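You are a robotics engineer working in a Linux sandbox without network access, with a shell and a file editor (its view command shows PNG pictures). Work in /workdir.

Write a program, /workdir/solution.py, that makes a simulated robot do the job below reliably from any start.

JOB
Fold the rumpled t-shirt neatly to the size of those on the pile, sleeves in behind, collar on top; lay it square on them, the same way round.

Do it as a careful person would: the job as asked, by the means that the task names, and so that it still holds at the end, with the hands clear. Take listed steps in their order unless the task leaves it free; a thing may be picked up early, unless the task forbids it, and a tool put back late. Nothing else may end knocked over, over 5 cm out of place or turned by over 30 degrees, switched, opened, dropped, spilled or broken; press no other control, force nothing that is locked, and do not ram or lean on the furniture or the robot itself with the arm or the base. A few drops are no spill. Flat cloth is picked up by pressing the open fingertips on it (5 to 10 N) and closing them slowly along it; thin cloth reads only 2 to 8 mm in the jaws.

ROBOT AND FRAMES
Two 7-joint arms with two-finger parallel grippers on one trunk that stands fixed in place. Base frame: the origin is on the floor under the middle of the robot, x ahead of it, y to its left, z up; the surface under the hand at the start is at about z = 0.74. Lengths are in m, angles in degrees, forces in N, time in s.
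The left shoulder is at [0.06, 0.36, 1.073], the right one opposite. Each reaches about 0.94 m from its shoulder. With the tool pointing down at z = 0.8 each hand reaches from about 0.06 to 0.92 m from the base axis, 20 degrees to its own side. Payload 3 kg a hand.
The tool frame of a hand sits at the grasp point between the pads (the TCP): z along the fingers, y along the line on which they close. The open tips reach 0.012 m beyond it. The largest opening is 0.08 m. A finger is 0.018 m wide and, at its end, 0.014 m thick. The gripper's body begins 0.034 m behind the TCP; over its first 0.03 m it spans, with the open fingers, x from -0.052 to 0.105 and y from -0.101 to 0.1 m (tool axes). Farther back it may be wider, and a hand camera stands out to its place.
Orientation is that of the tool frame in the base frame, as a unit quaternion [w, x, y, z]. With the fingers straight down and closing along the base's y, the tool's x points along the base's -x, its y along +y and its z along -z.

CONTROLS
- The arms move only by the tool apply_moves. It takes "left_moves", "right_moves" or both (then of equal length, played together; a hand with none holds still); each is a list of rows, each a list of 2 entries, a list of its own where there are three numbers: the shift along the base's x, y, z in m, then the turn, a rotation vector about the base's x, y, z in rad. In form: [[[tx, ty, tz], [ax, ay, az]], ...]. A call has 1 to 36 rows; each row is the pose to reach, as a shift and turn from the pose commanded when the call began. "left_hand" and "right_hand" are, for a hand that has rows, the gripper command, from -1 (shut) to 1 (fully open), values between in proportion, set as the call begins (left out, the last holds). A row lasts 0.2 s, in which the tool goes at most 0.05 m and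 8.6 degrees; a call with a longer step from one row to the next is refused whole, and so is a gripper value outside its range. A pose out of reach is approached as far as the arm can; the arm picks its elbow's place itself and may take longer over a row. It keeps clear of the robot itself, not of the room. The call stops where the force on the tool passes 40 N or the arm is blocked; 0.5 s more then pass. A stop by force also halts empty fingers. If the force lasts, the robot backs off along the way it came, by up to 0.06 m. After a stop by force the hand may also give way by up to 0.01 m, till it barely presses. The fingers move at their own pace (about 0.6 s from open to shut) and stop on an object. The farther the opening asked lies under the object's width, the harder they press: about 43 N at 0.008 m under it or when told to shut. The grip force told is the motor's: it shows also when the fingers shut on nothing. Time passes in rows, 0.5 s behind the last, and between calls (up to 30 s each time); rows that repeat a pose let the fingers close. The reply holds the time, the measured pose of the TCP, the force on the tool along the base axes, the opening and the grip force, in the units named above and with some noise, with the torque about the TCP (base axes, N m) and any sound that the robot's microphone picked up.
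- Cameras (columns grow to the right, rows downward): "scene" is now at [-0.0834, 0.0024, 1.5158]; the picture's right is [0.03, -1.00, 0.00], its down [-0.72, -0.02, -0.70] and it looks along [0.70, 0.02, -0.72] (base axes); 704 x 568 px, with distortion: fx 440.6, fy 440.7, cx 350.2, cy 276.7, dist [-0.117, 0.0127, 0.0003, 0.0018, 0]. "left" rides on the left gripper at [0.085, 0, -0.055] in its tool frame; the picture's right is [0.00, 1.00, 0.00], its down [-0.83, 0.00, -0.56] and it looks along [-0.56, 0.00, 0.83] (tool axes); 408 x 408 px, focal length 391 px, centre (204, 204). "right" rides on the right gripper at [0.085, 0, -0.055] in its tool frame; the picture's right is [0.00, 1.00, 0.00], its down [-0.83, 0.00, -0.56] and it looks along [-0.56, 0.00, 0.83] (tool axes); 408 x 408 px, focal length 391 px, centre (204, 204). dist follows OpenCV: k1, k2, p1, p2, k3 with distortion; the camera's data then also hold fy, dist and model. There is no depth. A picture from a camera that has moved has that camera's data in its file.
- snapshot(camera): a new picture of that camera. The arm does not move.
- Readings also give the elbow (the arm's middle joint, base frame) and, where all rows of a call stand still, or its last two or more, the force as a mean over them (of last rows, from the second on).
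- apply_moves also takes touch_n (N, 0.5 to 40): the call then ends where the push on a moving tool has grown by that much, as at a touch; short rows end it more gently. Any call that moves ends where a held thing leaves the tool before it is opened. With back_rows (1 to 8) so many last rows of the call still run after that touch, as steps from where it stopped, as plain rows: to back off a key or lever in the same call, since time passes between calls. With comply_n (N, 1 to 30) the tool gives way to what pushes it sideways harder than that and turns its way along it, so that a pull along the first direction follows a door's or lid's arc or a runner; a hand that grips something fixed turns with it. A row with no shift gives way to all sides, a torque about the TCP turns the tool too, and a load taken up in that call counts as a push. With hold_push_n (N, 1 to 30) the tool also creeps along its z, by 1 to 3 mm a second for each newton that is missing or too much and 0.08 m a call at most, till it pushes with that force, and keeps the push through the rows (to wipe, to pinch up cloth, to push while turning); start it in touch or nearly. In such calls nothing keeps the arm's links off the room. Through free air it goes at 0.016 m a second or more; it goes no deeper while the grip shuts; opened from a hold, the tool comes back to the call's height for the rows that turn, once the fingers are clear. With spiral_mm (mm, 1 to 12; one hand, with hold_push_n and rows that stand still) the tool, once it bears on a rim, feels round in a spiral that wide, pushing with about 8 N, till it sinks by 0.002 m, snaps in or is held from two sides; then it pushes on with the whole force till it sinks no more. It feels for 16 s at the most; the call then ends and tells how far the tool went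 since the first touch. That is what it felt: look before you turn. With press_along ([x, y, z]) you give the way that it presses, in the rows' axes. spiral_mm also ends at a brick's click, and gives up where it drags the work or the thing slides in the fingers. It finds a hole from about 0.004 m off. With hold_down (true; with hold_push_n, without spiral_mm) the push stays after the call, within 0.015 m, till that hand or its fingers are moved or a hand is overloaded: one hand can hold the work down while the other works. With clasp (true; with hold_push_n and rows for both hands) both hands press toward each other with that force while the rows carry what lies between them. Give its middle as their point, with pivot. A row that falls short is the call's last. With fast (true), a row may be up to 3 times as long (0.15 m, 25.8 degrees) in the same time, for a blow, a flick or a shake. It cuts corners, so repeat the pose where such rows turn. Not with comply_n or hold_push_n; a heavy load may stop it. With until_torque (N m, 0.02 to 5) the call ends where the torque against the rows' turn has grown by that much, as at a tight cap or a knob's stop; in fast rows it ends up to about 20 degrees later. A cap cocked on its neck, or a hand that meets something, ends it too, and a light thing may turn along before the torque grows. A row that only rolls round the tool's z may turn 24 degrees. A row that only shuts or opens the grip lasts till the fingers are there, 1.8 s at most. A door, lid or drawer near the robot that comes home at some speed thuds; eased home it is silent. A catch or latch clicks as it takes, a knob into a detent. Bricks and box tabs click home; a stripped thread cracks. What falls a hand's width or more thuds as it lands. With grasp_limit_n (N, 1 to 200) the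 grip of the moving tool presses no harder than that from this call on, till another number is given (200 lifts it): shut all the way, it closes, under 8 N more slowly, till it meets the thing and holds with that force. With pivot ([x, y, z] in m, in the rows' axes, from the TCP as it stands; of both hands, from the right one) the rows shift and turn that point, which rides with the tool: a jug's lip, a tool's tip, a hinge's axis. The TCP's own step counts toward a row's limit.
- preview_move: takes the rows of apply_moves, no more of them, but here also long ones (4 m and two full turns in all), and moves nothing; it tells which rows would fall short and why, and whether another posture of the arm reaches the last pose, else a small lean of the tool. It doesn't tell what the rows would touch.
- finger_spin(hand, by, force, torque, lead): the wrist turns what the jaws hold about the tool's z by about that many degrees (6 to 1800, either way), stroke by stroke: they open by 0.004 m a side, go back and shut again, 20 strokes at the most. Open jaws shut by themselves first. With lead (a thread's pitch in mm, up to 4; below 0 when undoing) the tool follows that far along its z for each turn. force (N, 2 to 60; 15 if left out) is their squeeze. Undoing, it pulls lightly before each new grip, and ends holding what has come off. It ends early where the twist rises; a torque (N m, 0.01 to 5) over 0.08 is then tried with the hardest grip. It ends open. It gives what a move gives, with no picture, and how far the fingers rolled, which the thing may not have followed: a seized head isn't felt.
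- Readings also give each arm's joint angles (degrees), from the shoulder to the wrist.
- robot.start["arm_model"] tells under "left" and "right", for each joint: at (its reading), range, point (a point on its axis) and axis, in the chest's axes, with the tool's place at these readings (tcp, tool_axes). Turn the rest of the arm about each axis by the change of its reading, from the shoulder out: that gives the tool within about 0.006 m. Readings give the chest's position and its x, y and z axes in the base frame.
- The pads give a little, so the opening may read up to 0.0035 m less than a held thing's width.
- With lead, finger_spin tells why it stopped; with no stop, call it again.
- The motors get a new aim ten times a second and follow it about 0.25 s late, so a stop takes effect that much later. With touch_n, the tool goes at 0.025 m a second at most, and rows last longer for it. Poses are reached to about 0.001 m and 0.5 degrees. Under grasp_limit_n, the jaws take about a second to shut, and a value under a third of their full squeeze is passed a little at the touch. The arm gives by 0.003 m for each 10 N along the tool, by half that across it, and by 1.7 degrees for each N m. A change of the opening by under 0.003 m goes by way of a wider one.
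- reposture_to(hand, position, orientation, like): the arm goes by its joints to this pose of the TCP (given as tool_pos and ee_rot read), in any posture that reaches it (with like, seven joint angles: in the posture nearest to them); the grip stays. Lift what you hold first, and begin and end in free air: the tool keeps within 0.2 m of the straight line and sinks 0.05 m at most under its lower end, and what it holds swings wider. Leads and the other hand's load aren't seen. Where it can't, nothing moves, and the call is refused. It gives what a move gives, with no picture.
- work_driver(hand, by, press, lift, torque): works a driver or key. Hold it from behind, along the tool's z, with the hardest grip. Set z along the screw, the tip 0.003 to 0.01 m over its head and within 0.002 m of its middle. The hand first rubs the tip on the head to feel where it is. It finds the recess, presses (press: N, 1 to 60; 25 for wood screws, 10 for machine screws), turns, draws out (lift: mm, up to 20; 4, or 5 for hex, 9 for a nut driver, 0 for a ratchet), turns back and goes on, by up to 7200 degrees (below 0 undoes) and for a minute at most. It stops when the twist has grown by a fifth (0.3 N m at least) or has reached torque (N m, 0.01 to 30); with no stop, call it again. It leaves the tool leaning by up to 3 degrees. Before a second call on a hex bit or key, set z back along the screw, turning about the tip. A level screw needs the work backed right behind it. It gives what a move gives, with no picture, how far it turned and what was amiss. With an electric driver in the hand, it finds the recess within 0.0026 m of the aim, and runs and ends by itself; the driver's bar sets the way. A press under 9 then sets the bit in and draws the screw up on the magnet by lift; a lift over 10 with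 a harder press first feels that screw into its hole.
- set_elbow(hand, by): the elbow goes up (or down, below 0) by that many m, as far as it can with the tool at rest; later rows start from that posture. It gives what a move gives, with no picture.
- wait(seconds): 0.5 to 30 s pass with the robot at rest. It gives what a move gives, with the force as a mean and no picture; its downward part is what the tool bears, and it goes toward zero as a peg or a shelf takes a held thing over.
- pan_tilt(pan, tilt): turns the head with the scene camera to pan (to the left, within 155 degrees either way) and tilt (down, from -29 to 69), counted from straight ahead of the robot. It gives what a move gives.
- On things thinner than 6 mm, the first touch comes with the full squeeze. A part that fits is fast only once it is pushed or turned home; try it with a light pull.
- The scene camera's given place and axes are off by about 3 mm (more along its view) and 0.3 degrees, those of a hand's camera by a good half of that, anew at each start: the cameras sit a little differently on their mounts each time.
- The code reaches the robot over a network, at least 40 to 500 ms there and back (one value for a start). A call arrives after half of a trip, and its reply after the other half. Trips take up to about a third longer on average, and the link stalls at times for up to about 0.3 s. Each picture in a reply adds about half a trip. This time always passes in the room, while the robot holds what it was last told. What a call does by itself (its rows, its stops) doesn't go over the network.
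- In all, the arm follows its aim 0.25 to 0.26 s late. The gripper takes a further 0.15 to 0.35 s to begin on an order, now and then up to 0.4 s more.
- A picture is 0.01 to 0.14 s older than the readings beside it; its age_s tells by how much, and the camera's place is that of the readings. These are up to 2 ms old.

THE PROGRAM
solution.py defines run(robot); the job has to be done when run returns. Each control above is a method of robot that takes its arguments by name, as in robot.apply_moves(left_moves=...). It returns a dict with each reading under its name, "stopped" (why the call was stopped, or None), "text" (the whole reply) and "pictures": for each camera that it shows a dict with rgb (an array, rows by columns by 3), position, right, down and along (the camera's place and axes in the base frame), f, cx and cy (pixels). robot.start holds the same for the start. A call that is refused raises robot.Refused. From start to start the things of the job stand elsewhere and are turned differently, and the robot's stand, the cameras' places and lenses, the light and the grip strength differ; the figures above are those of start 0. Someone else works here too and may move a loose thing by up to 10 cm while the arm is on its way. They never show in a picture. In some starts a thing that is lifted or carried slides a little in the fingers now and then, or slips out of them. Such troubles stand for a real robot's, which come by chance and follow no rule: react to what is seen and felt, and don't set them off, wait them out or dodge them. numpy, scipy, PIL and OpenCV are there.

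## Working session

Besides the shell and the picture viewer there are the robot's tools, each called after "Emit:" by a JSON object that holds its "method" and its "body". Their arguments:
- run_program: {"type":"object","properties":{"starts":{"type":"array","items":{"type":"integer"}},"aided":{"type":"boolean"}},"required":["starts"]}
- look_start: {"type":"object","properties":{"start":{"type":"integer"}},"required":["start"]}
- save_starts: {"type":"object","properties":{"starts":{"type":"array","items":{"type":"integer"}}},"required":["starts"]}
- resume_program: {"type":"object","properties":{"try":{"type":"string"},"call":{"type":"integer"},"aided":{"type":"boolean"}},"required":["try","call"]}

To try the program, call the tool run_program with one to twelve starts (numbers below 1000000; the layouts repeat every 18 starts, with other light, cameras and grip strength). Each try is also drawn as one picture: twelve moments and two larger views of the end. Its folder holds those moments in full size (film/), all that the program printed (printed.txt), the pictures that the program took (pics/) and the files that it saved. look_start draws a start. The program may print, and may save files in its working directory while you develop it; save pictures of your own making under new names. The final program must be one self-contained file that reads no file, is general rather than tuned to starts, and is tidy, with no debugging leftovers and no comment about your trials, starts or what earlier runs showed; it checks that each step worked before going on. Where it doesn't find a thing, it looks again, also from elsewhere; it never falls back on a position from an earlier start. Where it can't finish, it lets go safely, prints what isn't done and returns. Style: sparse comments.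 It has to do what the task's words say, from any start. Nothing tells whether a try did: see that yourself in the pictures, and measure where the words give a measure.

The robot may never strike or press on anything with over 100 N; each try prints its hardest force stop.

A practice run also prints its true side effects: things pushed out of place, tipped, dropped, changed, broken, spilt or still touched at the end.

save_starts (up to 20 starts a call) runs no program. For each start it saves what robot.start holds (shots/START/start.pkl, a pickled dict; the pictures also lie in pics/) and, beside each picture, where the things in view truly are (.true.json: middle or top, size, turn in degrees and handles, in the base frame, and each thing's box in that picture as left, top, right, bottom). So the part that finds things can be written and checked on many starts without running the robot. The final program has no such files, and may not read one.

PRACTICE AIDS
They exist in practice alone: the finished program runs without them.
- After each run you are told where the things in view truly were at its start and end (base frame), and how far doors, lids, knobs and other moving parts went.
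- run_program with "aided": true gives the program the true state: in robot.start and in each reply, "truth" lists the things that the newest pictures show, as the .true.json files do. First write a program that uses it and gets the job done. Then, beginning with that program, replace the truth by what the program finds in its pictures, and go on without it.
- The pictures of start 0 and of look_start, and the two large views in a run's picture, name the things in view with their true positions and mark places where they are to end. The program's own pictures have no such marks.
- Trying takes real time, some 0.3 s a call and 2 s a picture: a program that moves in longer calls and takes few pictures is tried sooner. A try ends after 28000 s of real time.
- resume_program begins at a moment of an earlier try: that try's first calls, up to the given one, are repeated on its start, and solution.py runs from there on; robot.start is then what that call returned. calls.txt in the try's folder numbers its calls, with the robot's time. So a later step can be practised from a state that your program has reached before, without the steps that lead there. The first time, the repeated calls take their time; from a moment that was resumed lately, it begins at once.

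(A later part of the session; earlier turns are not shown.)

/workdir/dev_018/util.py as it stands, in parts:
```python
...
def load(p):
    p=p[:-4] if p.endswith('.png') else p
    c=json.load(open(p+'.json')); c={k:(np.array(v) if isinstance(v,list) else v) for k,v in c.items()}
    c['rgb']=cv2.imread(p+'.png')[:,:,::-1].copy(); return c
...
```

```bash
cd /workdir; sed -n 1,480p dev/p3_job.py
```

```text
# ---------------------------------------------------------------- the work place

JAWS = 0.042
HANG_Z = TABLE_Z + 0.53
NEAREST_X = 0.36
LAST_START = 1300
TIME_LIMIT = 1900


class Bench:
    """What the cameras tell of the table, and the hands' basic moves on it."""

    def __init__(self, robot):
        self.arms = Arms(robot)
        self.pile, self.edge, self.middle, self.scene_error, self.searches = None, 0.3, 0.0, 0j, 0

    def look_elsewhere(self):
        self.searches += 1
        with contextlib.suppress(Trouble):
            self.park()
            for hand in HANDS:
                self.stand_aside(hand)
        with contextlib.suppress(Trouble):
            self.arms.call("pan_tilt", pan=(0, -25, 25)[self.searches % 3], tilt=46)

    def find_room(self):
        """Find the pile, the table's front edge and the free strip beside the pile."""
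        cam = self.arms.picture("scene")
        layout, _ = folded_shirt(View(cam, TABLE_Z + 0.03))
        centre = layout.place(FOLDED.centre)
        view = View(cam)
        r, g, b = np.moveaxis(view.rgb + 2, -1, 0)
        wood = view.seen & (r - b > 0.1 * (r + b)) & (r > g) & ~grow(view.cloth, 0.01) & (GRID.real < centre.real)
        share = wood[:, np.abs(GRID[0].imag - centre.imag - 0.3) < 0.2].mean(1)
        if share.max() < 0.3:
            raise Unseen("the table's edge was not found")
        self.edge = GRID[np.flatnonzero(share > 0.5 * share.max())[-1], 0].real
        self.middle = centre.imag + 0.38
        self.park()
        self.measure_pile(centre)

    def look_down(self, hand, point, z, slant):
        """A close picture from the hand's camera, from straight above or at a slant."""
        yaw = -90 * SIDE[hand]
        pose = Pose(0, 0, yaw, (slant - 27) * toward(yaw))
        tcp = xyz(point, z) - pose.rotation.apply(CAMERA + 0.42 * SIGHT)
        self.arms.move({hand: leaning(hand, pose.but(p=flat(tcp), z=tcp[2]))}, slack=0.08)
        return self.arms.picture(hand)

    def top_view(self, point):
        """A view from above on the level of the print near this point, and that level."""
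        hand = min(HANDS, key=lambda h: abs(point - flat(SHOULDER[h])))
        z, suns, slopes = TABLE_Z + 0.04, [], []
        for slant in (27, 0):
            cam = self.look_down(hand, point, z, slant)
            near = [sun for sun, _ in View(cam, z).suns() if abs(sun - point) < 0.16]
            if not near:
                raise Unseen("no print shows on the pile")
            suns.append(min(near, key=lambda sun: abs(sun - point)))
            slopes.append((flat(cam["position"]) - suns[-1]) / (cam["position"][2] - z))
        peek(self, "top", hand)
        z += dot(suns[0] - suns[1], slopes[1] - slopes[0]) / abs(slopes[1] - slopes[0]) ** 2
        if not TABLE_Z < z < TABLE_Z + 0.15:
            raise Trouble("the two views of the pile do not agree")
        return View(cam, z), z

    def measure_pile(self, point):
        view, z = self.top_view(point)
        if self.pile and z > self.pile_z + 0.008:
            raise Unseen("something lies on the pile")
        layout, sun = folded_shirt(view)
        self.pile, self.pile_z, self.sun = Box(layout), z, sun
        self.sun_area, self.rays = area(view.print & layout.mask), view.rays(sun)
        self.middle = self.pile.corners(0).imag.max() + 0.28
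        self.park()
        self.arms.call("pan_tilt", pan=heading(complex(self.edge + 0.3, self.middle - 0.12)), tilt=46)
        self.scene_error = 0j
        self.scene_error = self.pile_shift(self.arms.picture("scene")) or 0j
        note("pile", self.pile_z, self.pile.centre, heading(self.pile.axis), self.pile.width, self.pile.length, self.sun, self.sun_area, self.scene_error, self.edge, self.middle, abs(self.rays), heading(self.rays) / 12)

    @property
    def near_line(self):
        """Where a shirt drawn toward the robot ends: on the table, and with its far side in reach."""
        farthest = np.sqrt(max(0.8 ** 2 - (abs(self.middle) + 0.17) ** 2, 0)) - 0.29
        return max(min(max(self.edge + 0.03, NEAREST_X + 0.05), farthest), self.edge + 0.02, NEAREST_X + 0.01)

    def pile_shift(self, cam):
        """How far the scene camera sees the pile's print from where it was measured; None if it is hidden."""
        view = View({**cam, "usable": np.ones_like(cam["usable"])}, self.pile_z)
        shifts = [sun - self.sun - self.scene_error for sun, size in view.suns() if size > 0.7 * self.sun_area]
        return min((shift for shift in shifts if abs(shift) < 0.125), key=abs, default=None)

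    def pile_mask(self, cam):
        """Where the pile stands or hides the table from this camera."""
        corners, eye = self.pile.corners(0.012), flat(cam["position"])
        shadow = eye + (corners - eye) * (cam["position"][2] - TABLE_Z) / (cam["position"][2] - self.pile_z)
        hull = cv2.convexHull(pairs(np.append(corners, shadow)).astype(np.float32))[:, 0]
        return paint(hull[:, 0] + 1j * hull[:, 1])

    def parked(self, hand):
        return leaning(hand, Pose(complex(self.edge + 0.24, self.middle + 0.26 * SIDE[hand]), 1.14, -90 * SIDE[hand]))

    def park(self):
        arms = self.arms
        raised = apart({h: arms.pose(h).but(z=max(arms.pose(h).z, TABLE_Z + 0.12)) for h in HANDS})
        try:
            arms.move(raised, {h: self.parked(h) for h in HANDS}, opening=dict.fromkeys(HANDS, JAWS), slack=0.05)
        except Trouble:
            if min(arms.pose(h).z for h in HANDS) < TABLE_Z + 0.09:
                raise
            for hand in sorted(HANDS, key=lambda h: arms.gap({h: self.parked(h)})):
                arms.reposture(hand, self.parked(hand))
        for hand in HANDS:
            arms.unwind(hand)

    def stand_aside(self, hand):
        y = max(self.middle + 0.42, 0.5) if hand == "left" else min(self.middle - 0.45, -0.56)
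        self.arms.move({hand: Pose(complex(0.48, y), 1.14, -90 * SIDE[hand])}, opening={hand: JAWS}, slack=0.05)

    def survey(self, cameras=("scene", *HANDS)):
        """The shirt's footprint: what no camera shows as bare table."""
        views = [View(self.arms.picture(name)) for name in cameras]
        cloth = np.any([v.cloth for v in views], 0)
        for name, v in zip(cameras, views):
            cloth &= ~v.seen | grow(v.cloth, 0.006 if name == "scene" else 0.002)
        self.views, self.cloth = views, cloth
        beside = (GRID.real > self.edge - 0.04) & (np.abs(GRID.imag - self.middle) < 0.48) & ~self.pile_mask(views[0].cam)
        parts = blobs(grow(grow(cloth & beside, -0.004), 0.004), 0.015)
        if not parts:
            raise Unseen("the shirt was not found")
        self.shirt = cloth & beside & grow(parts[0], 0.006)
        self.print = max((v.print & self.shirt for v in views), key=area)
        return self.shirt

    def clears_pile(self, pose, margin=0.001):
        body = np.vstack([pose.body(), pose.position + pose.rotation.apply([[0, y, TIP] for y in (-0.04, 0, 0.04)])])
        z = (body[:, 0] + 1j * body[:, 1] - self.pile.centre) / self.pile.axis
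        over = (np.abs(z.real) < self.pile.length / 2 + 0.015) & (np.abs(z.imag) < self.pile.width / 2 + 0.015)
        return not np.any(over & (body[:, 2] < self.pile_z + margin))

    def pinch_poses(self, hand, point, closing, play):
        """(cost, pose) for the ways in which this hand can set both fingertips round a point."""
        found = []
        for off, flip, lean in itertools.product(np.arange(-play, play + 1, 15), (0, 180), (0, 7, 14, -10, -20, -30)):
            yaw = wrist_yaw(hand, heading(closing) + 90 + off + flip)
            pose = Pose(point, TABLE_Z + TIP, yaw, lean * toward(yaw))
            twist = abs(yaw - heading(point - flat(SHOULDER[hand])) + 45 * SIDE[hand])
            if twist < 150 and span(hand, pose.but(z=pose.z + 0.03)) < ARM_SPAN and self.clears_pile(pose):
                found.append((abs(off) / 20 + abs(lean) / 30 + max(0, twist - 60) / 90, pose))
        return sorted(found, key=lambda f: f[0])[:24]

    def pinch_plans(self, spots, play=30, cost=0.0, **facts):
        """Ways to pinch {hand: (point, closing direction)}, each with its cost and poses."""
        if min(point.real for point, _ in spots.values()) < max(self.edge + 0.01, NEAREST_X - 0.03):
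            return []
        choices = itertools.product(*[self.pinch_poses(hand, *spot, play) for hand, spot in spots.items()])
        return [dict(facts, cost=cost + sum(f[0] for f in choice), poses=dict(zip(spots, [f[1] for f in choice])))
                for choice in choices]

    def pair_plans(self, a, b, closing=None, play=30, cost=0.0, **facts):
        """Ways to pinch two points, one with each hand; by default the jaws close across the line between them."""
        closing = closing or 1j * (a - b)
        return [plan for left, right in ((a, b), (b, a)) if unit(left - right).imag > -0.35
                for plan in self.pinch_plans({"left": (left, closing), "right": (right, closing)}, play,
                                             cost + 1 - unit(left - right).imag, **facts)]

    def best_plan(self, plans, then=lambda poses: []):
        """The cheapest plan that the arms can follow, with the stops that come after the pinch."""
        routes = ((plan, [plan["poses"], *then(plan["poses"])]) for plan in sorted(plans, key=lambda plan: plan["cost"])
                  if feasible(plan["poses"]))
        for plan, route in itertools.islice((r for r in routes if all(map(feasible, r[1]))), 10):
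            if self.arms.can(*approach(plan["poses"]), *route):
                return plan
            note("preview refused", [(h, p.p, p.yaw, p.lean) for h, p in plan["poses"].items()])
        return None

    def drift(self, hand, point):
        """How far the cloth round a point lies from where the survey had it."""
        view = View(self.arms.picture(hand))
        window = view.seen & (np.abs(GRID - point) < 0.06) & ~self.pile_mask(view.cam)
        rows, cols = np.nonzero(window)
        if area(window) < 0.002:
            return 0j
        misses = {complex(a, b): np.mean(view.cloth[window] != self.cloth[np.clip(rows - a, 0, len(GRID) - 1), cols - b])
                  for a in range(-10, 11) for b in range(-10, 11)}
        best = min(misses, key=lambda s: misses[s] + 0.0004 * abs(s) ** 2)
        note("drift", hand, best * CELL, round(misses[best], 3), round(misses[0j], 3))
        if misses[best] > 0.2:
            raise Trouble("the cloth is not where it was seen")
        return best * CELL

    def touch(self, poses, opening=JAWS, press=6):
        """Set the open fingertips on the cloth and press."""
        arms = self.arms
        if len(poses) == 1 and not arms.shut:
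            self.stand_aside(OTHER[next(iter(poses))])
        arms.move(*approach(poses), opening=dict.fromkeys(poses, opening), slack=0.03)
        poses = {h: p.but(p=p.p + self.drift(h, p.p)) if p.z < self.pile_z else p for h, p in poses.items()}
        arms.move(*[{h: p.but(z=p.z + gap) for h, p in poses.items()} for gap in (0.04, 0.013)], step=0.035)
        for _ in range(6):
            arms.stand(poses, 6, hold_push_n=press)
            if all(arms.push(h) > 0.42 * press for h in poses):
                return
        raise Trouble("the fingertips met nothing")

    def pinch(self, poses):
        """Pinch the cloth; gives the poses of the hands that hold it."""
        self.touch(poses)
        for _ in range(3):
            if not self.arms.stand(poses, 5, dict.fromkeys(poses, 0), hold_push_n=6)["stopped"]:
                break
        if not all(self.arms.holds(h) for h in poses):
            raise Trouble("the fingers shut on nothing")
        return {h: self.arms.pose(h) for h in poses}

    def let_go(self, hands, sweep=0j):
        """Open, brush the held edge down in the direction of sweep, and rise."""
        arms = self.arms
        arms.stand(hands, 2, dict.fromkeys(hands, JAWS))
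        swept = above({h: arms.pose(h).but(p=arms.pose(h).p + sweep) for h in hands}, 0)
        arms.move(swept, above(swept, 0.07), step=0.02, slack=0.05)


# ---------------------------------------------------------------- spreading

class Spreader(Bench):
    """Hangs the shirt from ever better points until it lies flat, print up."""
    passes = 0

    def trail(self, hand):
        """Hang the shirt from one hand and trail it out across the free strip."""
        side, x = SIDE[hand], self.edge + 0.16
        first, last = (max(self.middle, 0) + y for y in (-0.26, 0.26)) if side > 0 else (self.middle + 0.2, self.middle - 0.22)
        start, yaw = self.arms.pose(hand), -90 * side
        route = [start.but(z=max(start.z, TABLE_Z + 0.2)), Pose(complex(x, first), HANG_Z + 0.05, yaw),
                 Pose(complex(x, first + 0.04 * side), HANG_Z - 0.08, yaw), Pose(complex(x, last), TABLE_Z + 0.12, yaw)]
        self.arms.move(*[{hand: leaning(hand, p)} for p in route], slack=0.06)

    def take_corner(self):
        centre, plans = GRID[self.shirt].mean(), []
        for (point, inward, turn), hand in itertools.product(Outline.of(self.shirt).corners(25), HANDS):
            cost = 3.3 * ((hand == "right") - min(turn, 90) / 45 - abs(point - centre) / 0.05)
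            plans += self.pinch_plans({hand: (point + 0.02 * inward, inward)}, 75, cost)
        plan = self.best_plan(plans)
        if not plan:
            raise Trouble("no corner of the shirt is in reach")
        self.pinch(plan["poses"])
        return next(iter(plan["poses"]))

    def take_tip(self, hand):
        """Pinch the end of the shirt that trails farthest from the other hand."""
        self.arms.move({hand: self.parked(hand)}, slack=0.05)
        held, plans = self.arms.pose(OTHER[hand]).p, []
        for point, inward, turn in Outline.of(self.survey(("scene", hand))).corners(35):
            if abs(point - held) > 0.27:
                cost = -100 * abs(point - held) - 0.05 * min(turn, 90)
                plans += self.pinch_plans({hand: (point + 0.018 * inward, 1j * (held - point))}, 75, cost)
        plan = self.best_plan(plans)
        if not plan:
            raise Trouble("the trailing tip is out of reach")
        draw(self, "tip", [plan["poses"][hand].p])
        self.pinch(plan["poses"])

    def hang(self, taut, top):
        """Lift what both hands hold and pull it taut; gives how far they are apart."""
        arms = self.arms
        now = {h: arms.pose(h) for h in HANDS}
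        between = now["left"].p - now["right"].p
        centre, width, across = now["right"].p + between / 2, abs(between) - 0.015, unit(between)
        spot, low = complex(max(self.edge + 0.08, NEAREST_X + 0.05), self.middle), TABLE_Z + 0.14
        route = [{h: leaning(h, p.but(p=p.p - 0.007 * SIDE[h] * across, z=low)) for h, p in now.items()}]
        route += [level(centre + s * (spot - centre), low + s * (top - low), width, across=across * (1j / across) ** s)
                  for s in (0.33, 0.67, 1)]
        arms.move(*route, slack=0.04)
        reached = arms.move(level(spot, top, taut), step=0.008, touch_n=2.0, slack=0.05)
        peek(self, "hang")
        note("hang", taut, abs(arms.pose("left").p - arms.pose("right").p), reached)
        return abs(arms.pose("left").p - arms.pose("right").p) - (0 if reached else 0.006)

    def hanging(self):
        """How far the shirt hangs down from the hands, and whether its print faces the robot."""
        x, y, top = (self.arms.position("left") + self.arms.position("right")) / 2
        ys, zs = np.meshgrid(y + np.arange(-0.2, 0.2, CELL), np.arange(top, TABLE_Z, -CELL))
        rgb, seen = sample(self.arms.picture("scene"), np.dstack([np.full_like(ys, x), ys, zs]))
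        teal, yellow = colours(rgb)
        parts = blobs(solid(teal & seen), 0.01)
        if not parts:
            return LENGTH, True
        shown = set_in(yellow, teal) & (np.abs(ys - y) < 0.16) & (top - zs < 0.36)
        note("hanging", CELL * np.flatnonzero(parts[0].any(1))[-1], area(shown))
        return CELL * np.flatnonzero(parts[0].any(1))[-1], area(shown) > 0.001

    def farthest(self, width, z, wanted):
        """The point of the strip, up to the wanted x, to which both hands can take an edge at this height."""
        for x in np.arange(wanted, NEAREST_X + 0.25, -0.01):
            if feasible(level(complex(x + 0.02, self.middle), z, width)):
                break
        return complex(x, self.middle)

    def lay_away(self, width, depth):
        """Draw the hanging shirt out away from the robot; the side that faced the robot ends up on top."""
        near = complex(NEAREST_X, self.middle)
        far = self.farthest(width, TABLE_Z + 0.03, max(depth, 0.25) + max(NEAREST_X + 0.04, self.edge + 0.02))
        touch = TABLE_Z + max(depth + 0.01 - np.clip(self.edge - NEAREST_X, 0, 0.05), 0.2)
        note("lay_away", far, depth)
        self.arms.move(level(near, self.arms.pose("left").z, width), level(near, touch, width),
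                       level(far - 0.08, TABLE_Z + 0.07, width, 0), level(far, TABLE_Z + 0.022, width, 0),
                       step=0.04, slack=0.04)
        self.let_go(HANDS, 0.035)

    def lay_toward(self, width, depth, sweep=0.035):
        """Draw the hanging shirt out toward the robot; the side that faced away ends up on top."""
        near, clear = complex(self.near_line, self.middle), TABLE_Z + depth + 0.04
        far = self.farthest(width, clear, near.real + depth + 0.12)
        touch = TABLE_Z + min(depth, (far - near).real)
        note("lay_toward", near, far, depth)
        self.arms.move(level(far - 0.06, clear, width), *[level(far, clear, width)] * 3, level(far, touch, width),
                       level(near + 0.08, TABLE_Z + 0.07, width, 0), level(near, TABLE_Z + 0.022, width, 0),
                       step=0.04, slack=0.04)
        self.let_go(HANDS, -sweep)

    def edge_plans(self, layout):
        """Plans to take the shirt by a side or by the hem, as far as their corners show."""
        plans, hems, wide = [], {}, layout.covers(BODY_PANEL) > 0.88
        for side in (1, -1):
            hem, armpit, tip, shoulder = (mirrored(CUT[name], side) for name in ("hem", "armpit", "sleeve", "shoulder"))
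            hems[side] = layout.corner("hem", side)
            low = hems[side] or layout.nearest(hem)
            tops = [(layout.corner("sleeve", side) or layout.nearest(tip), tip, 0.45, 0)]
            if wide:
                # Hung from its shoulder the shirt is square; every third time, the sleeve is drawn out instead.
                top = layout.rim(armpit - 0.007j * side, 1) - 0.006 * layout.axis
                tops.append((top, shoulder, 0.4, -3 if self.passes % 3 else 3))
            inward = -1j * side * layout.axis
            awkward = 2 * (wide and (inward.real > 0) != (area(self.print) > 0.001))
            for top, ideal, depth, cost in tops:
                errors = abs(low - layout.place(hem)), abs(top - layout.place(ideal))
                if max(errors) < 0.07 and layout.shows(hem, armpit) > 0.35:
                    along = unit(top - low)
                    ends = low + along * (0.016 - 0.003j * side), top - along * (0.006 + 0.012j * side)
                    taut = max(abs(ends[0] - ends[1]) + 0.006, abs(ideal - hem) - 0.015)
                    plans += self.pair_plans(*ends, cost=cost + awkward + 40 * sum(errors), taut=taut, depth=depth)
        if None not in hems.values() and not wide:
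            along = unit(hems[1] - hems[-1])
            ends = [hems[side] - 0.016 * side * along + 0.003 * layout.axis for side in (1, -1)]
            plans += self.pair_plans(*ends, cost=4, taut=2 * CUT["hem"].imag - 0.026, depth=LENGTH)
        return plans

    def shake_out(self, hand):
        """Hang the shirt from the point in this hand and the one farthest from it, and lay it down."""
        self.trail(hand)
        self.take_tip(OTHER[hand])
        self.lay_away(self.hang(0.56, HANG_Z), self.hanging()[0])

    def spread(self, layout):
        plan = layout.score > 0.3 and self.passes % 7 < 6 and self.best_plan(self.edge_plans(layout))
        if plan:
            note("STEP edge", plan["cost"], plan["taut"], plan["depth"])
            self.pinch(plan["poses"])
            self.passes += 1
            width, depth = self.hang(plan["taut"], TABLE_Z + plan["depth"] + 0.07), plan["depth"]
            room = self.farthest(width, TABLE_Z + 0.03, 1.0).real - max(self.edge - 0.07, NEAREST_X - 0.03)
            lay = self.lay_away if self.hanging()[1] and room > depth else self.lay_toward
            lay(width, depth)
        else:
            note("STEP ends")
            self.passes += self.passes % 7 == 6
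            self.shake_out(self.take_corner())

    def put_down(self):
        """Lay whatever the hands still hold on the free strip and open them."""
        arms = self.arms
        held = [h for h in HANDS if arms.holds(h)]
        with contextlib.suppress(Trouble):
            if held and arms.pose(held[0]).z > TABLE_Z + 0.15:
                if len(held) == 1:
                    self.stand_aside(OTHER[held[0]])
                    self.trail(held[0])
                else:
                    width = abs(arms.pose("left").p - arms.pose("right").p)
                    arms.move(level(complex(self.edge + 0.2, self.middle), arms.pose("left").z, width), slack=0.1)
        with contextlib.suppress(Trouble):
            held = [h for h in HANDS if arms.holds(h)]
            if held:
                arms.move({h: leaning(h, arms.pose(h).but(z=min(arms.pose(h).z, TABLE_Z + 0.09))) for h in held}, slack=0.1)
        with contextlib.suppress(Trouble):
            if arms.shut:
                self.let_go(list(arms.shut))


# ---------------------------------------------------------------- folding

def arc(poses, travel, height):
    """Stops that carry each held edge by its travel, over a crease half way."""
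    route = []
    for angle in np.radians(np.arange(20, 181, 20)):
        s, rise = (1 - np.cos(angle)) / 2, abs(np.sin(angle)) ** 0.7
        lifts = {h: rise * min(0.42 * abs(travel(p.p)), height) + 0.014 * s for h, p in poses.items()}
        route.append(spaced({h: leaning(h, p.but(p=p.p + s * travel(p.p), z=p.z + lifts[h])) for h, p in poses.items()}))
    return route


def moved(poses, shift, turn=0):
    return {h: p.but(p=p.p + shift, yaw=p.yaw + turn) for h, p in poses.items()}


class Job(Spreader):
    def __init__(self, robot):
        super().__init__(robot)
        self.folds, self.repeats, self.axis = 0, 0, None

    @property
    def half(self):
        return self.pile.width / 2 + 0.001

    def crease_plans(self, layout):
        """Plans to take the shirt, flat and print up, on the line of the far side's fold."""
        side = -np.sign(layout.axis.imag)
        hem, top = (layout.rim(complex(0.2, side * (self.half + out)), end) for end, out in ((-1, 0.004), (1, 0.008)))
        lies_flat = layout.covers(BODY_PANEL) > 0.93 and layout.excess() < 0.003 and area(self.print) > 0.6 * self.sun_area
        ends_show = abs(layout.local(hem).real) < 0.015 and abs(top - hem) > 0.385 and layout.covers(SLEEVES[side]) > 0.4
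        note("crease?", lies_flat, ends_show, layout.local(hem).real, abs(top - hem), layout.covers(SLEEVES[side]), layout.corner("hem", side, 0.02))
        if not (lies_flat and ends_show and (layout.corner("hem", side, 0.02) or self.passes > 3)):
            return []
        return [plan for plan in self.pair_plans(hem + 0.014 * layout.axis, top - 0.016 * layout.axis)
                if side * dot(plan["poses"]["left"].p - plan["poses"]["right"].p, layout.axis) < 0]

    def fold_first_side(self, layout):
        """Hang the shirt from the crease, so that the flap falls against its back, and lay it down on its front."""
        plan = self.best_plan(self.crease_plans(layout))
        if not plan:
            return self.spread(layout)
        note("STEP crease", plan["cost"])
        depth = CUT["sleeve"].imag + self.half
        self.pinch(plan["poses"])
        self.folds = 1
        self.lay_toward(self.hang(0.395, TABLE_Z + depth + 0.07), depth, 0.025)

    def turn_over(self, plans, travel, height):
        """Pinch by the best of the plans and lay the held edge down where travel takes it."""
        plan = self.best_plan(plans, lambda poses: arc(poses, travel, height))
        if not plan:
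            raise Trouble("the next fold is out of reach")
        note("STEP turn", self.folds, plan["cost"], [(h, p.p, p.yaw, p.lean) for h, p in plan["poses"].items()])
        held = self.pinch(plan["poses"])
        self.folds += 1
        self.arms.move(*arc(held, travel, height), step=0.03, slack=0.025)
        self.let_go(list(held), 0.03 * unit(travel(next(iter(held.values())).p)))

    def fold_second_side(self, layout):
        side = np.sign(layout.shape.centre.imag)
        inward = -1j * side * layout.axis
        hem = layout.rim(layout.local(layout.rim(0.1 + 0.14j * side, -1)).real + 0.016, 1j * side)
        sleeve = layout.corner("sleeve", side, 0.05) or layout.rim(CUT["sleeve"].real, 1j * side)
        first = np.mean([abs(layout.local(layout.rim(x, -1j * side)).imag) for x in (0.08, 0.16, 0.24, 0.32)])
        crease = layout.place(1j * side * (1.5 * self.half - first / 2))
        plans = self.pair_plans(hem + 0.002 * inward, sleeve + 0.01 * inward, inward, 45)
        plans += self.pair_plans(hem + 0.002 * inward, layout.rim(0.29 + 0.18j * side, 1) - 0.012 * layout.axis, inward, 45, 5)
        # The pinch draws the shirt toward the hands, and the bend takes up some cloth.
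        self.turn_over(plans, lambda p: inward * (2 * dot(crease - p, inward) - 0.044), 0.09)

    def fold_in_half(self, layout):
        """Lay the hem on the shoulders, by its two corners or else by its middle."""
        left, right = (layout.local(layout.rim(0.03, 1j * side)).imag - 0.016 * side for side in (1, -1))
        a, b, middle = (layout.rim(complex(0.1, y), -1) + inset * layout.axis
                        for y, inset in ((left, 0.006), (right, 0.006), ((left + right) / 2, 0.014)))
        plans = self.pair_plans(a, b, layout.axis, 15)
        for hand in HANDS:
            plans += self.pinch_plans({hand: (middle, layout.axis)}, 15, 10)
        shoulders = layout.place(0.388)
        self.turn_over(plans, lambda p: layout.axis * dot(shoulders - p, layout.axis), 0.12)

    def slide(self, poses, shift, turn, press):
        """Press the open fingertips on the folded shirt, and shift and turn it as a whole."""
        arms = self.arms
        self.touch(poses, 0.08, press)
        start = {h: arms.pose(h) for h in poses}
        arms.move(moved(start, shift, turn), step=0.012, hold_push_n=press)
```

```bash
cd /workdir; sed -n 481,1000p dev/p3_job.py
```

```text
        peek(self, "slid")
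        arms.move(above({h: arms.pose(h) for h in poses}, 0.07))

    def swivel(self, box):
        """Turn the folded shirt on the table until its collar points to the robot."""
        turn = heading(-self.pile.axis / box.axis)
        goal = complex(max(self.edge + 0.15, NEAREST_X + 0.1), np.clip(0, self.middle - 0.06, self.middle + 0.05))
        plans = [plan for hand in HANDS for plan in self.pinch_plans({hand: (box.centre, 1j * box.axis)}, 90)
                 if plan["poses"][hand].lean == 0 and abs(plan["poses"][hand].yaw + turn + 70 * SIDE[hand]) < 110]
        plan = self.best_plan(plans, lambda poses: [moved(poses, goal - box.centre, turn)])
        if not plan:
            raise Trouble("the folded shirt is out of reach")
        note("STEP swivel", turn, [(h, p.p, p.yaw) for h, p in plan["poses"].items()])
        self.axis = -self.pile.axis
        self.slide(plan["poses"], goal - box.centre, turn, 4)

    def lift_route(self, poses, drop):
        """Stops that raise the folded shirt by its fold, its print away from the robot."""
        between = poses["left"].p - poses["right"].p
        route = [above(moved(poses, 0.6j * unit(between) * drop * (1 - np.cos(a))), drop * np.sin(a))
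                 for a in np.radians((20, 45, 70, 90))]
        centre = np.mean([p.p for p in route[-1].values()])
        return route + [level(centre, self.pile_z + drop + 0.045, abs(between), across=1j * self.pile.axis)]

    def lay_route(self, width, drop, turn, aside):
        """Stops that lay the hanging shirt on the pile, turned by so much and set so far toward the left arm."""
        axis = self.pile.axis * toward(turn)
        centre = self.pile.centre + aside * unit(flat(SHOULDER["left"]) - self.pile.centre)
        rest = centre + axis * (0.016 - drop / 2 + 0.004j)
        path = [(0.8, drop + 0.045), (1, drop + 0.045), (1, drop + 0.045), (1, drop + 0.005), (0.75, 0.75 * drop + 0.008),
                (0.5, 0.5 * drop + 0.01), (0.25, 0.25 * drop + 0.015), (0, 0.032)]
        return [level(rest + s * (drop + 0.01) * axis, self.pile_z + z, width, across=1j * axis) for s, z in path]

    def best_lay_route(self, before, width, drop):
        """The route that lays the shirt as nearly square as both arms can reach, after the stops before it."""
        ways = itertools.product(range(0, 45, 5), np.arange(0, 0.09, 0.01))
        for way in sorted(ways, key=lambda way: way[0] / 30 + way[1] / 0.035):
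            if pick("force", 0, 1, 1) and (way[0] < 20 or way[1] < 0.02): continue
            route = self.lay_route(width, drop, *way)
            if all(map(feasible, route)) and self.arms.can(*before, *route):
                note("way", way)
                return route
        raise Trouble("the pile is out of reach")

    def carry(self, layout):
        """Carry the folded shirt by both ends of its fold, which keeps it flat, and lay it on the pile."""
        box = Box(layout)
        note("package", box.width, box.length, heading(box.axis), area(self.shirt))
        peek(self, "package", "left")
        across, drop = -1j * box.axis, box.length - 0.012
        spots = {h: (box.fold + 0.004 * box.axis + SIDE[h] * across * (box.width / 2 - 0.018), box.axis) for h in HANDS}
        plans = [plan for plan in self.pinch_plans(spots, 0)
                 if all(abs(p.yaw - heading(-box.axis) + 90 * SIDE[h]) < 1 for h, p in plan["poses"].items())]
        plan = dot(box.axis, -self.pile.axis) > 0.9 and self.best_plan(plans, lambda poses: self.lift_route(poses, drop))
        if not plan:
            return self.swivel(box)
        note("STEP carry", plan["cost"], [(h, p.p, p.yaw, p.lean) for h, p in plan["poses"].items()])
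        held = self.pinch(plan["poses"])
        lift, width = self.lift_route(held, drop), abs(held["left"].p - held["right"].p) + 0.003
        route = self.best_lay_route(lift, width, drop)
        self.folds = 4
        self.arms.move(*lift, step=0.04, slack=0.03)
        shift = self.pile_shift(self.arms.picture("scene"))
        if shift and abs(shift) > 0.008:
            note("shift", shift)
            self.pile.fold += shift
            self.sun += shift
            route = self.best_lay_route([], width, drop)
        self.arms.move(*route, step=0.035, slack=0.02)
        peek(self, "laid")
        self.let_go(HANDS, 0.025j * unit(route[-1]["left"].p - route[-1]["right"].p))

    def on_pile(self, point, z, closing):
        """The pose in which the nearer hand sets its fingertips round a point on the pile."""
        hand = min(HANDS, key=lambda h: abs(point - flat(SHOULDER[h])))
        yaws = [wrist_yaw(hand, heading(closing) + turn) for turn in (90, -90)]
        return {hand: Pose(point, z + TIP, min(yaws, key=lambda yaw: abs(yaw + 90 * SIDE[hand])))}

    def inspect(self):
        """The shirt on top of the pile: its level, how far it is off and turned, and what is amiss with it."""
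        self.park()
        view, z = self.top_view(self.pile.centre)
        sun, size = min(view.suns(), key=lambda s: abs(s[0] - self.sun), default=(self.sun, 0))
        mask = view.cloth & (np.abs(GRID - self.pile.centre) < 0.25)
        mask = grow(grow(mask, -0.004), 0.004)
        under, corners = paint(self.pile.corners(-0.005)), self.pile.corners(0) - self.sun
        turns = (heading(view.rays(sun) / self.rays) + 360 * np.arange(-2, 3)) / RAYS
        turn = max(turns, key=lambda t: overlap(mask, under | paint(sun + corners * toward(t))))
        off = sun + (self.pile.centre - self.sun - 0.008 * self.pile.axis) * toward(turn) - self.pile.centre
        low, high = np.percentile(pairs((GRID[mask] - self.pile.centre) / self.pile.axis), (0.5, 99.5), 0)
        spare = np.array([low, high]) * [[-1], [1]] - [self.pile.length / 2, self.pile.width / 2]
        flaws = {"is creased": size < 0.72 * self.sun_area or z > self.pile_z + 0.045,
                 "is not square": abs(turn) > 7 or abs(off) > 0.018,
                 "stands out over the others": spare.max() > 0.026 or spare.sum(0).max() > 0.038}
        note("FINAL", z - self.pile_z, off / self.pile.axis, turn, spare.ravel().tolist(), size / self.sun_area, abs(view.rays(sun) / self.rays), [k for k, v in flaws.items() if v])
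        return z, off, turn, " and ".join(flaw for flaw, found in flaws.items() if found)

    def settle(self):
        """Square the shirt up on the pile; True if it then lies well, else it goes back to the table."""
        try:
            z, off, turn, flaw = self.inspect()
            for _ in range(3):
                if z < self.pile_z + 0.008 or abs(off) > 0.075 or abs(off) < 0.011 and abs(turn) < 4:
                    break
                note("STEP square", -off, -turn)
                self.slide(self.on_pile(self.pile.centre + off, z, self.pile.axis * toward(turn)), -off, -turn, pick("press", 2, 4))
                z, off, turn, flaw = self.inspect()
        except Unseen:
            z, flaw = self.pile_z + 0.03, "does not lie print up"
        if z < self.pile_z + 0.008:
            self.folds = 0
            raise Trouble("the shirt is not on the pile")
        if not flaw:
            return True
        if self.arms.now["clock"] > LAST_START:
            raise Spent(f"the shirt on the pile {flaw}")
        note("STEP take off", flaw)
        self.folds = self.passes = 0
        (hand, pose), = self.pinch(self.on_pile(self.sun, z, self.pile.axis)).items()
        self.arms.move({hand: leaning(hand, pose.but(z=HANG_Z))}, slack=0.05)
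        peek(self, "off")
        self.shake_out(hand)
        raise Spent("dev")
        return False

    def recognise(self, folds):
        """The shirt's layout if it lies as it should after so many folds."""
        if folds == 1:
            layouts = [Layout(self.shirt, FLAT.sides_in(self.half, [side])) for side in (1, -1)]
        else:
            layouts = [Layout(self.shirt, FLAT.sides_in(self.half) if folds == 2 else FOLDED, self.axis)]
        layout = max(layouts, key=lambda f: f.match)
        note("check", folds, layout.match, layout.misfit(), area(self.print), heading(layout.axis),
             [round(abs(layout.rim(x, 1j) - layout.rim(x, -1j)), 3) for x in (0.03, 0.1, 0.2, 0.3, 0.37)])
        draw(self, f"fold{folds}", [], layout)
        return layout if layout.misfit() < (0.021 if self.passes < 6 else 0.03) and area(self.print) < 0.002 else None

    def step(self):
        """Look, and do the next thing; True when the job is done."""
        if self.pile is None:
            self.find_room()
        if self.folds == 4:
            return self.settle()
        self.park()
        shift = self.pile_shift(self.arms.picture("scene"))
        if shift and abs(shift) > 0.012:
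            note("pile moved", shift)
            self.measure_pile(self.pile.centre + shift)
        self.survey()
        before = self.folds
        for folds in (before, before - 1):
            layout = folds > 0 and self.repeats < 3 and self.recognise(folds)
            if layout:
                self.folds, self.axis = folds, layout.axis
                self.repeats += 1
                (self.fold_second_side, self.fold_in_half, self.carry)[folds - 1](layout)
                self.repeats = 0
                return False
        self.folds = self.repeats = 0
        layout = Layout(self.shirt)
        note("layout", layout.score, layout.match, layout.covers(BODY_PANEL), layout.excess(), area(self.print))
        draw(self, "survey", [c[0] for c in layout.corners], layout)
        self.fold_first_side(layout)
        return False


def run(robot):
    job, troubles, why = Job(robot), 0, "the time ran out"
    while troubles < 8 and job.arms.now["clock"] < TIME_LIMIT:
        try:
            if job.step():
                why = None
                break
            troubles = 0
        except Spent as error:
            why = error
            break
        except Trouble as error:
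            note("TROUBLE", error)
            troubles, why = troubles + 1, error
            job.put_down()
            if isinstance(error, Unseen):
                job.look_elsewhere()
        if job.arms.now["clock"] > 260 and job.folds == 0: break
    with contextlib.suppress(Trouble):
        job.park()
    print(f"Not done: {why}." if why else "The shirt lies folded on the pile.")
```

```bash
cd /workdir; ls shots | head -30; ls shots/11 shots/11/pics; python3 - <<'E'
import json,glob
for s in (9,11,5,8):
    f=glob.glob(f'shots/{s}/pics/*scene*.true.json')[0]
    d=json.load(open(f))
    print(s, json.dumps(d)[:1500])
E
cat dev/x3.py; cat dev/mock.py
```

```text
0
1
10
11
12
13
14
15
16
17
2
3
4
5
6
7
8
9
shots/11:
pics
start.pkl

shots/11/pics:
000_left.json
000_left.png
000_left.true.json
000_right.json
000_right.png
000_right.true.json
000_scene.json
000_scene.png
000_scene.true.json
9 {"time_s": 0.0, "things": [{"name": "teal t-shirt", "centre": [0.693, -0.079, 0.762], "corners": [[0.581, -0.08, 0.755], [0.683, -0.174, 0.756], [0.803, -0.063, 0.75], [0.655, 0.044, 0.745]], "top_z": 0.805, "box": [363, 214, 445, 275]}, {"name": "folded teal t-shirt", "centre": [0.665, -0.379, 0.771], "size": [0.189, 0.229, 0.021], "yaw": -89.0, "tilt": 0, "foot_top_z": [0.761, 0.782], "box": [485, 225, 564, 287]}, {"name": "folded teal t-shirt", "centre": [0.675, -0.375, 0.75], "size": [0.189, 0.229, 0.021], "yaw": -91.0, "tilt": 0, "foot_top_z": [0.738, 0.762], "box": [482, 230, 556, 291]}, {"name": "power resistor block", "centre": [0.615, -0.591, 0.762], "size": [0.018, 0.034, 0.04], "yaw": -90.0, "tilt": 0, "foot_top_z": [0.742, 0.782], "box": [597, 267, 610, 282]}, {"name": "capacitor block", "centre": [0.68, -0.591, 0.766], "size": [0.018, 0.034, 0.048], "yaw": -90.0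, "tilt": 0, "foot_top_z": [0.742, 0.79], "box": [591, 249, 602, 263]}, {"name": "diode block", "centre": [0.745, -0.591, 0.76], "size": [0.018, 0.034, 0.036], "yaw": 90.0, "tilt": 0, "foot_top_z": [0.742, 0.778], "box": [583, 233, 595, 246]}, {"name": "diode block", "centre": [0.615, -0.643, 0.76], "size": [0.018, 0.034, 0.036], "yaw": -90.0, "tilt": 0, "foot_top_z": [0.742, 0.778], "box": [615, 269, 628, 283]}, {"name": "toggle block", "centre": [0.68, -0.643, 0.765], "size": [0.018, 0.034, 0.046], "yaw": 90.0, "tilt": 0, "foot_top_z": [0.742, 0.788], "box": [608, 251, 621, 264]}, {"name": "yellow lamp b
11 {"time_s": 0.0, "things": [{"name": "teal t-shirt", "centre": [0.64, -0.182, 0.762], "corners": [[0.531, -0.157, 0.755], [0.608, -0.272, 0.756], [0.75, -0.192, 0.75], [0.631, -0.054, 0.745]], "top_z": 0.805, "box": [364, 326, 453, 393]}, {"name": "folded teal t-shirt", "centre": [0.615, -0.48, 0.771], "size": [0.189, 0.229, 0.021], "yaw": -89.0, "tilt": 0, "foot_top_z": [0.761, 0.782], "box": [488, 326, 582, 395]}, {"name": "folded teal t-shirt", "centre": [0.625, -0.476, 0.75], "size": [0.189, 0.229, 0.021], "yaw": -91.0, "tilt": 0, "foot_top_z": [0.738, 0.762], "box": [484, 333, 575, 398]}, {"name": "power resistor block", "centre": [0.565, -0.691, 0.762], "size": [0.018, 0.034, 0.04], "yaw": -90.0, "tilt": 0, "foot_top_z": [0.742, 0.782], "box": [609, 361, 624, 377]}, {"name": "capacitor block", "centre": [0.63, -0.691, 0.766], "size": [0.018, 0.034, 0.048], "yaw": -90.0, "tilt": 0, "foot_top_z": [0.742, 0.79], "box": [598, 342, 612, 358]}, {"name": "switch block", "centre": [0.725, 0.255, 0.749], "size": [0.012, 0.022, 0.018], "yaw": -90.0, "tilt": 0, "foot_top_z": [0.74, 0.757], "box": [247, 332, 254, 341]}, {"name": "diode block", "centre": [0.695, -0.691, 0.76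], "size": [0.018, 0.034, 0.036], "yaw": 90.0, "tilt": 0, "foot_top_z": [0.742, 0.778], "box": [587, 327, 600, 340]}, {"name": "diode block", "centre": [0.565, -0.743, 0.76], "size": [0.018, 0.034, 0.036], "yaw": -90.0, "tilt": 0, "foot_top_z": [0.742, 0.778], "box": [627, 361, 642, 376]}]}
5 {"time_s": 0.0, "things": [{"name": "teal t-shirt", "centre": [0.719, 0.063, 0.762], "corners": [[0.613, 0.028, 0.755], [0.738, -0.03, 0.756], [0.819, 0.112, 0.75], [0.646, 0.169, 0.745]], "top_z": 0.805, "box": [293, 249, 377, 312]}, {"name": "folded teal t-shirt", "centre": [0.665, -0.279, 0.771], "size": [0.189, 0.229, 0.021], "yaw": -89.0, "tilt": 0, "foot_top_z": [0.761, 0.782], "box": [435, 264, 519, 330]}, {"name": "folded teal t-shirt", "centre": [0.675, -0.275, 0.75], "size": [0.189, 0.229, 0.021], "yaw": -91.0, "tilt": 0, "foot_top_z": [0.738, 0.762], "box": [432, 271, 512, 335]}, {"name": "power resistor block", "centre": [0.615, -0.491, 0.762], "size": [0.018, 0.034, 0.04], "yaw": -90.0, "tilt": 0, "foot_top_z": [0.742, 0.782], "box": [557, 304, 570, 320]}, {"name": "capacitor block", "centre": [0.68, -0.491, 0.766], "size": [0.018, 0.034, 0.048], "yaw": -90.0, "tilt": 0, "foot_top_z": [0.742, 0.79], "box": [550, 285, 562, 301]}, {"name": "diode block", "centre": [0.745, -0.491, 0.76], "size": [0.018, 0.034, 0.036], "yaw": 90.0, "tilt": 0, "foot_top_z": [0.742, 0.778], "box": [542, 269, 554, 282]}, {"name": "diode block", "centre": [0.615, -0.543, 0.76], "size": [0.018, 0.034, 0.036], "yaw": -90.0, "tilt": 0, "foot_top_z": [0.742, 0.778], "box": [576, 306, 591, 320]}]}
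8 {"time_s": 0.0, "things": [{"name": "teal t-shirt", "centre": [0.59, -0.116, 0.762], "corners": [[0.482, -0.147, 0.755], [0.605, -0.21, 0.756], [0.692, -0.071, 0.75], [0.52, -0.008, 0.745]], "top_z": 0.805, "box": [320, 246, 413, 319]}, {"name": "folded teal t-shirt", "centre": [0.515, -0.43, 0.771], "size": [0.189, 0.229, 0.021], "yaw": -89.0, "tilt": 0, "foot_top_z": [0.761, 0.782], "box": [460, 256, 561, 334]}, {"name": "folded teal t-shirt", "centre": [0.525, -0.426, 0.75], "size": [0.189, 0.229, 0.021], "yaw": -91.0, "tilt": 0, "foot_top_z": [0.738, 0.762], "box": [456, 267, 553, 337]}, {"name": "saddle clip", "centre": [0.685, 0.305, 0.749], "size": [0.012, 0.027, 0.019], "yaw": -90.0, "tilt": 0, "foot_top_z": [0.74, 0.759], "box": [189, 258, 197, 271]}, {"name": "switch block", "centre": [0.625, 0.305, 0.749], "size": [0.012, 0.022, 0.018], "yaw": -90.0, "tilt": 0, "foot_top_z": [0.74, 0.757], "box": [185, 278, 194, 289]}, {"name": "buggy motor", "centre": [0.755, 0.332, 0.747], "size": [0.02, 0.015, 0.04], "yaw": 180.0, "tilt": 90, "foot_top_z": [0.74, 0.755], "box": [180, 242, 195, 251]}, {"name": "pusher propeller", "centre": [0.835, 0.29, 0.746], "size": [0.078, 0.078, 0.013], "yaw": -90.0, "tilt": 0, "foot_top_z": [0.74, 0.753], "box": [193, 216, 222, 235]}, {"name": "power resistor block", "centre": [0.465, -0.641, 0.762], "size": [0.018, 0.034, 0.04], "yaw": -90.0, "tilt": 0, "foot_top_z": [0.742, 0.782], "box": [593, 295, 608, 311]}, {"name": "capacitor block",


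def run(robot):
    job = Job(robot)
    job.find_room()
    arms = job.arms
    up = lambda poses: {h: p.but(z=max(p.z, TABLE_Z + 0.065)) for h, p in poses.items()}
    for axis in (-1j, 1j):
        c = complex(job.near_line + 0.085, job.middle)
        try:
            job.park()
            travel = lambda p: axis * 0.385
            plans = job.pair_plans(c - 0.21 * axis + 0.076, c - 0.21 * axis - 0.076, axis, 15)
            plan = job.best_plan(plans, lambda poses: arc(poses, travel, 0.12))
            note("HALF", axis, plan and [(h, p.p, p.yaw, p.lean) for h, p in plan["poses"].items()])
            if plan:
                arms.move(*approach(plan["poses"]), slack=0.03)
                arms.move(*map(up, arc(plan["poses"], travel, 0.12)), slack=0.03)
                job.park()
        except Trouble as why:
            note("TROUBLE", why)
        try:
            job.park()
            box = Box.__new__(Box)
            box.axis, box.fold, box.width, box.length = axis, c, 0.19, 0.215
            for _ in range(2):
                across = -1j * box.axis
                spots = {h: (box.fold + 0.004 * box.axis + SIDE[h] * across * (box.width / 2 - 0.018), box.axis) for h in HANDS}
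                plans = [plan for plan in job.pinch_plans(spots, 0)
                         if all(abs(p.yaw - heading(across / 1j) + 90 * SIDE[h]) < 1 for h, p in plan["poses"].items())]
                plan = job.best_plan(plans, lambda poses: job.lift_route(poses, box))
                note("CARRY", box.axis, plan and [(h, p.p, p.yaw, p.lean) for h, p in plan["poses"].items()])
                if plan:
                    break
                box.axis, box.fold = -1 + 0j, complex(max(job.edge + 0.15, NEAREST_X + 0.1) + 0.108, np.clip(0, job.middle - 0.11, job.middle + 0.05))
            if plan:
                arms.move(*approach(plan["poses"]), slack=0.03)
                arms.move(*map(up, job.lift_route(plan["poses"], box)), slack=0.03)
                if axis == -1j:
                    short = job.shortfall(0.157, box)
                    note("SHORT", short)
                    while short < 0.15 and not arms.can(*job.lay_route(0.157, box, short)):
                        short = max(short + 0.015, 0.03)
                    note("SHORT", short)
                    route = job.lay_route(0.157, box, short)
                    arms.move(*route[:3], step=0.03, slack=0.02)
                    peek(job, "over")
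                    arms.move(*route[3:], step=0.03, slack=0.02)
                job.park()
        except Trouble as why:
            note("TROUBLE", why)
import sys,os,pickle,json,glob,importlib.util,traceback,shutil
import numpy as np,cv2
from scipy.spatial.transform import Rotation as R
sys.path.insert(0,'/workdir/dev'); import util
spec=importlib.util.spec_from_file_location('S','/workdir/solution.py'); S=importlib.util.module_from_spec(spec); spec.loader.exec_module(S)
G=S.GRID
def pile_of(k):
    t=json.load(open(f'/workdir/shots/{k}/pics/000_scene.true.json')); t=t if isinstance(t,list) else t.get('things',t)
    f=[x for x in t if 'folded' in json.dumps(x)]; f=max(f,key=lambda x:x['centre'][2]); return complex(*f['centre'][:2])
def sun(c): return (abs(G-c)<0.032)|((abs(G-c)<0.055)&(np.cos(12*np.angle(G-c))>0.4)&(abs(G-c)>0.035))
def warp(m,f):  # f: new point -> old point
    z=f(G); c=(z-S.ORIGIN)/S.CELL
    return cv2.remap(m.astype(np.uint8),c.imag.astype(np.float32),c.real.astype(np.float32),cv2.INTER_NEAREST)>0
class Mock:
    class Refused(Exception): pass
    def __init__(s,k,mode):
        st=pickle.load(open(f'/workdir/shots/{k}/start.pkl','rb')); s.scene=st['pictures']['scene']
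        s.pos={h:np.array(st[h+'_tool_pos'],float) for h in S.HANDS}; s.rot={h:R.from_quat(np.roll(st[h+'_ee_rot'],-1)) for h in S.HANDS}
        s.w={h:0.08 for h in S.HANDS}; s.held={}; s.t=0; s.pile=pile_of(k); s.edge=s.pile.real-0.215; s.top=0
        mid=max(0,s.pile.imag+0.375); axis=1; org=complex(s.edge+0.06,mid+0.02)
        s.cloth=S.paint(org+axis*S.FLAT.points); s.up=sun(org+axis*S.CHEST); s.down=s.up&False
        if mode%2: s.up,s.down=s.down,s.up
        s.fold(org+0.27,-S.toward(15)); s.up&=False; s.full=(org,axis,mode%2); s.first=True
        s.pilem=S.paint(s.pile+np.array([-.1145-.0945j,.1145-.0945j,.1145+.0945j,-.1145+.0945j])); s.pilesun=sun(s.pile-0.04)
        s.onpile=False; s.start=s.reply({n:s.pic(n) for n in ('scene','left','right')})
    def fold(s,p,inward):
        keep=S.dot(G-p,inward)>0; f=lambda z:z-2*S.dot(z-p,inward)*inward
        flap=warp(s.cloth&~keep,f); up=warp(s.down&~keep,f)
        s.up=(s.up&keep&~flap)|up; s.down&=keep; s.cloth=(s.cloth&keep)|flap
    def pic(s,n):
        if n=='scene': c=dict(s.scene)
        else:
            r=s.rot[n]; c=dict(position=s.pos[n]+r.apply([.085,0,-.055]),right=r.apply([0,1,0]),down=r.apply([-.829,0,-.559]),along=r.apply([-.559,0,.829]),f=391.,cx=204.,cy=204.,rgb=np.zeros((408,408,3)))
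        H,W=c['rgb'].shape[:2]; uv=np.stack(np.meshgrid(np.arange(W),np.arange(H)),-1).reshape(-1,2)
        d=util.ray(c,uv); im=np.full((H*W,3),150,np.uint8)
        def at(z):
            p=c['position']+d*((z-c['position'][2])/np.minimum(d[:,2],-1e-3))[:,None]; return p[:,0]+1j*p[:,1]
        p=at(0.744); im[p.real<s.edge]=(170,130,80); im[p.real<s.edge-0.015]=90
        def lay(p,m,u): i=S.cells(p); im[m[i]]=(40,120,118); im[u[i]]=(220,180,50)
        if not s.onpile: lay(p,s.cloth,s.up)
        lay(at(0.762),s.pilem,s.pilesun&False); lay(at(0.782),s.pilem,s.pilesun)
        if s.onpile: lay(at(0.797),s.cloth,s.up)
        c['rgb']=im.reshape(H,W,3); return c
    def reply(s,pics=None,text='',push=0):
        r=dict(clock=round(s.t,1),stopped=None,text=text,pictures=pics or {})
        for h in S.HANDS:
            r.update({h+'_tool_pos':s.pos[h].tolist(),h+'_ee_rot':np.roll(s.rot[h].as_quat(),1).tolist(),h+'_grip_width':s.w[h],h+'_wrist_force':[0,0,push],
              h+'_elbow':(S.SHOULDER[h]+[0.1,0,0.3]).tolist(),h+'_joint angles':[0]*7})
        return r
    def snapshot(s,camera): return s.reply({camera:s.pic(camera)})
    def pan_tilt(s,**k): return s.reply()
    def hanging(s):
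        if s.first: return 0.27,True
        a,b=s.held['left'],s.held['right']; beyond=S.dot(G[s.cloth].mean()-a,-1j*(a-b))>0
        return 0.45,(S.area(s.up)>0.002)!=beyond
    def reach(s,h,p,r):
        f=r.apply([0,0,1]); v=p-0.207*f-S.SHOULDER[h]; a=v@f
        return np.hypot(a,np.linalg.norm(v-a*f)-0.088)<0.719
    def preview_move(s,**k):
        ok=all(s.reach(h,s.pos[h]+t,R.from_rotvec(a)*s.rot[h]) for h in S.HANDS for t,a in k.get(h+'_moves',[]))
        return dict(text='' if ok else 'fall short',pictures={},stopped=None)
    def apply_moves(s,**k):
        rel=[h for h in S.HANDS if k.get(h+'_hand',-1)>-1 and h in s.held]
        if rel: s.release(rel)
        for h in S.HANDS:
            if h+'_hand' in k:
                s.w[h]=(k[h+'_hand']+1)*0.04; p=S.flat(s.pos[h])
                if s.w[h]==0 and S.grow(s.cloth,0.01)[S.cells(p)]: s.w[h]=0.003; s.held[h]=p; s.top=0; s.yaw0=s.rot[h]
            rows=k.get(h+'_moves')
            if not rows: continue
            assert len(rows)<=36; p0,r0=s.pos[h].copy(),s.rot[h]; last=(np.zeros(3),R.identity())
            for t,a in rows:
                assert np.linalg.norm(t-last[0])<=0.0501 and (R.from_rotvec(a)*last[1].inv()).magnitude()<=0.151,'long step'
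                last=(np.array(t),R.from_rotvec(a))
                if s.reach(h,p0+t,last[1]*r0): s.pos[h],s.rot[h]=p0+t,last[1]*r0
                if h in s.held:
                    s.top=max(s.top,s.pos[h][2])
                    if s.pos[h][2]>0.93: s.xtop=s.pos[h][0]
            if 'hold_push_n' in k: s.pos[h][2]=0.80 if s.onpile else 0.756
            if 'hold_push_n' in k and s.w[h]>0.07:
                a,b,u=S.flat(p0),S.flat(s.pos[h]),np.exp(1j*last[1].as_rotvec()[2]); s.cloth,s.up,s.down=(warp(x,lambda z:a+(z-b)/u) for x in (s.cloth,s.up,s.down))
            n=len(rows)
        s.t+=0.2*n+0.6
        return s.reply(push=6 if 'hold_push_n' in k else 0)
    def release(s,rel):
        now={h:S.flat(s.pos[h]) for h in rel}; old=s.held; s.held={}
        if s.onpile:
            d=now[rel[0]]-old[rel[0]]; d+=0.015*S.unit(d); s.cloth,s.up,s.down=(warp(x,lambda z:z-d) for x in (s.cloth,s.up,s.down))
        elif s.top>0.97 and len(rel)==2:
            s.onpile=s.pos['right'][2]>0.79
            if s.first:
                org,axis,d=s.full; s.cloth=S.paint(org+axis*S.FLAT.points); s.up=sun(org+axis*S.CHEST); s.down=s.up&False
                if d: s.up,s.down=s.down,s.up
                s.first=False
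            a,b=old['left'],old['right']; c,d=(now['left']+now['right'])/2,S.unit(now['left']-now['right']); m,u=(a+b)/2,S.unit(a-b)
            D=1 if c.real>s.xtop and not s.onpile else -1
            flip=(S.dot(G[s.cloth].mean()-m,-1j*u)>0)==(D>0)
            f=lambda z:m+u*(np.conj((z-c)/d) if flip else (z-c)/d)
            s.cloth,s.up,s.down=(warp(x,f) for x in ((s.cloth,s.down,s.up) if flip else (s.cloth,s.up,s.down)))
            if not s.onpile: s.fold(c+0.003*(-1j*d*D),1j*d*D)
        elif s.top>1.0:
            h,=rel; m=old[h]; u=S.unit(G[s.cloth].mean()-m); c=now[h]-0.012
            if S.area(s.up)>0.002: f=lambda z:m+u*(z-c)
            else: f=lambda z:m+u*np.conj(z-c); s.up,s.down=s.down,s.up
            s.cloth,s.up=warp(s.cloth,f),warp(s.up,f); s.onpile=abs(c-s.pile)<0.2
        else:
            a,b=np.mean(list(old.values())),np.mean(list(now.values())); i=S.unit(b-a); s.fold((a+b)/2+(0.024 if abs(i.real)>0.7 else 0.009)*i,i)
for k in map(int,sys.argv[2:]):
    d=f'/tmp/mock/{k}'; shutil.rmtree(d,ignore_errors=True); os.makedirs(d); os.chdir(d); S._count[:]=[0,0]; S._picks.clear()
    m=Mock(k,int(sys.argv[1])); S.Job.hanging=lambda j:m.hanging()
    try: S.run(m)
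    except Exception: traceback.print_exc()
    print(k,' | '.join(l.strip()[:110] for l in open('log.txt') if l.split()[0] in('STEP','TROUBLE','FINAL','preview','lay_toward','lay_away','shift','way')))
```

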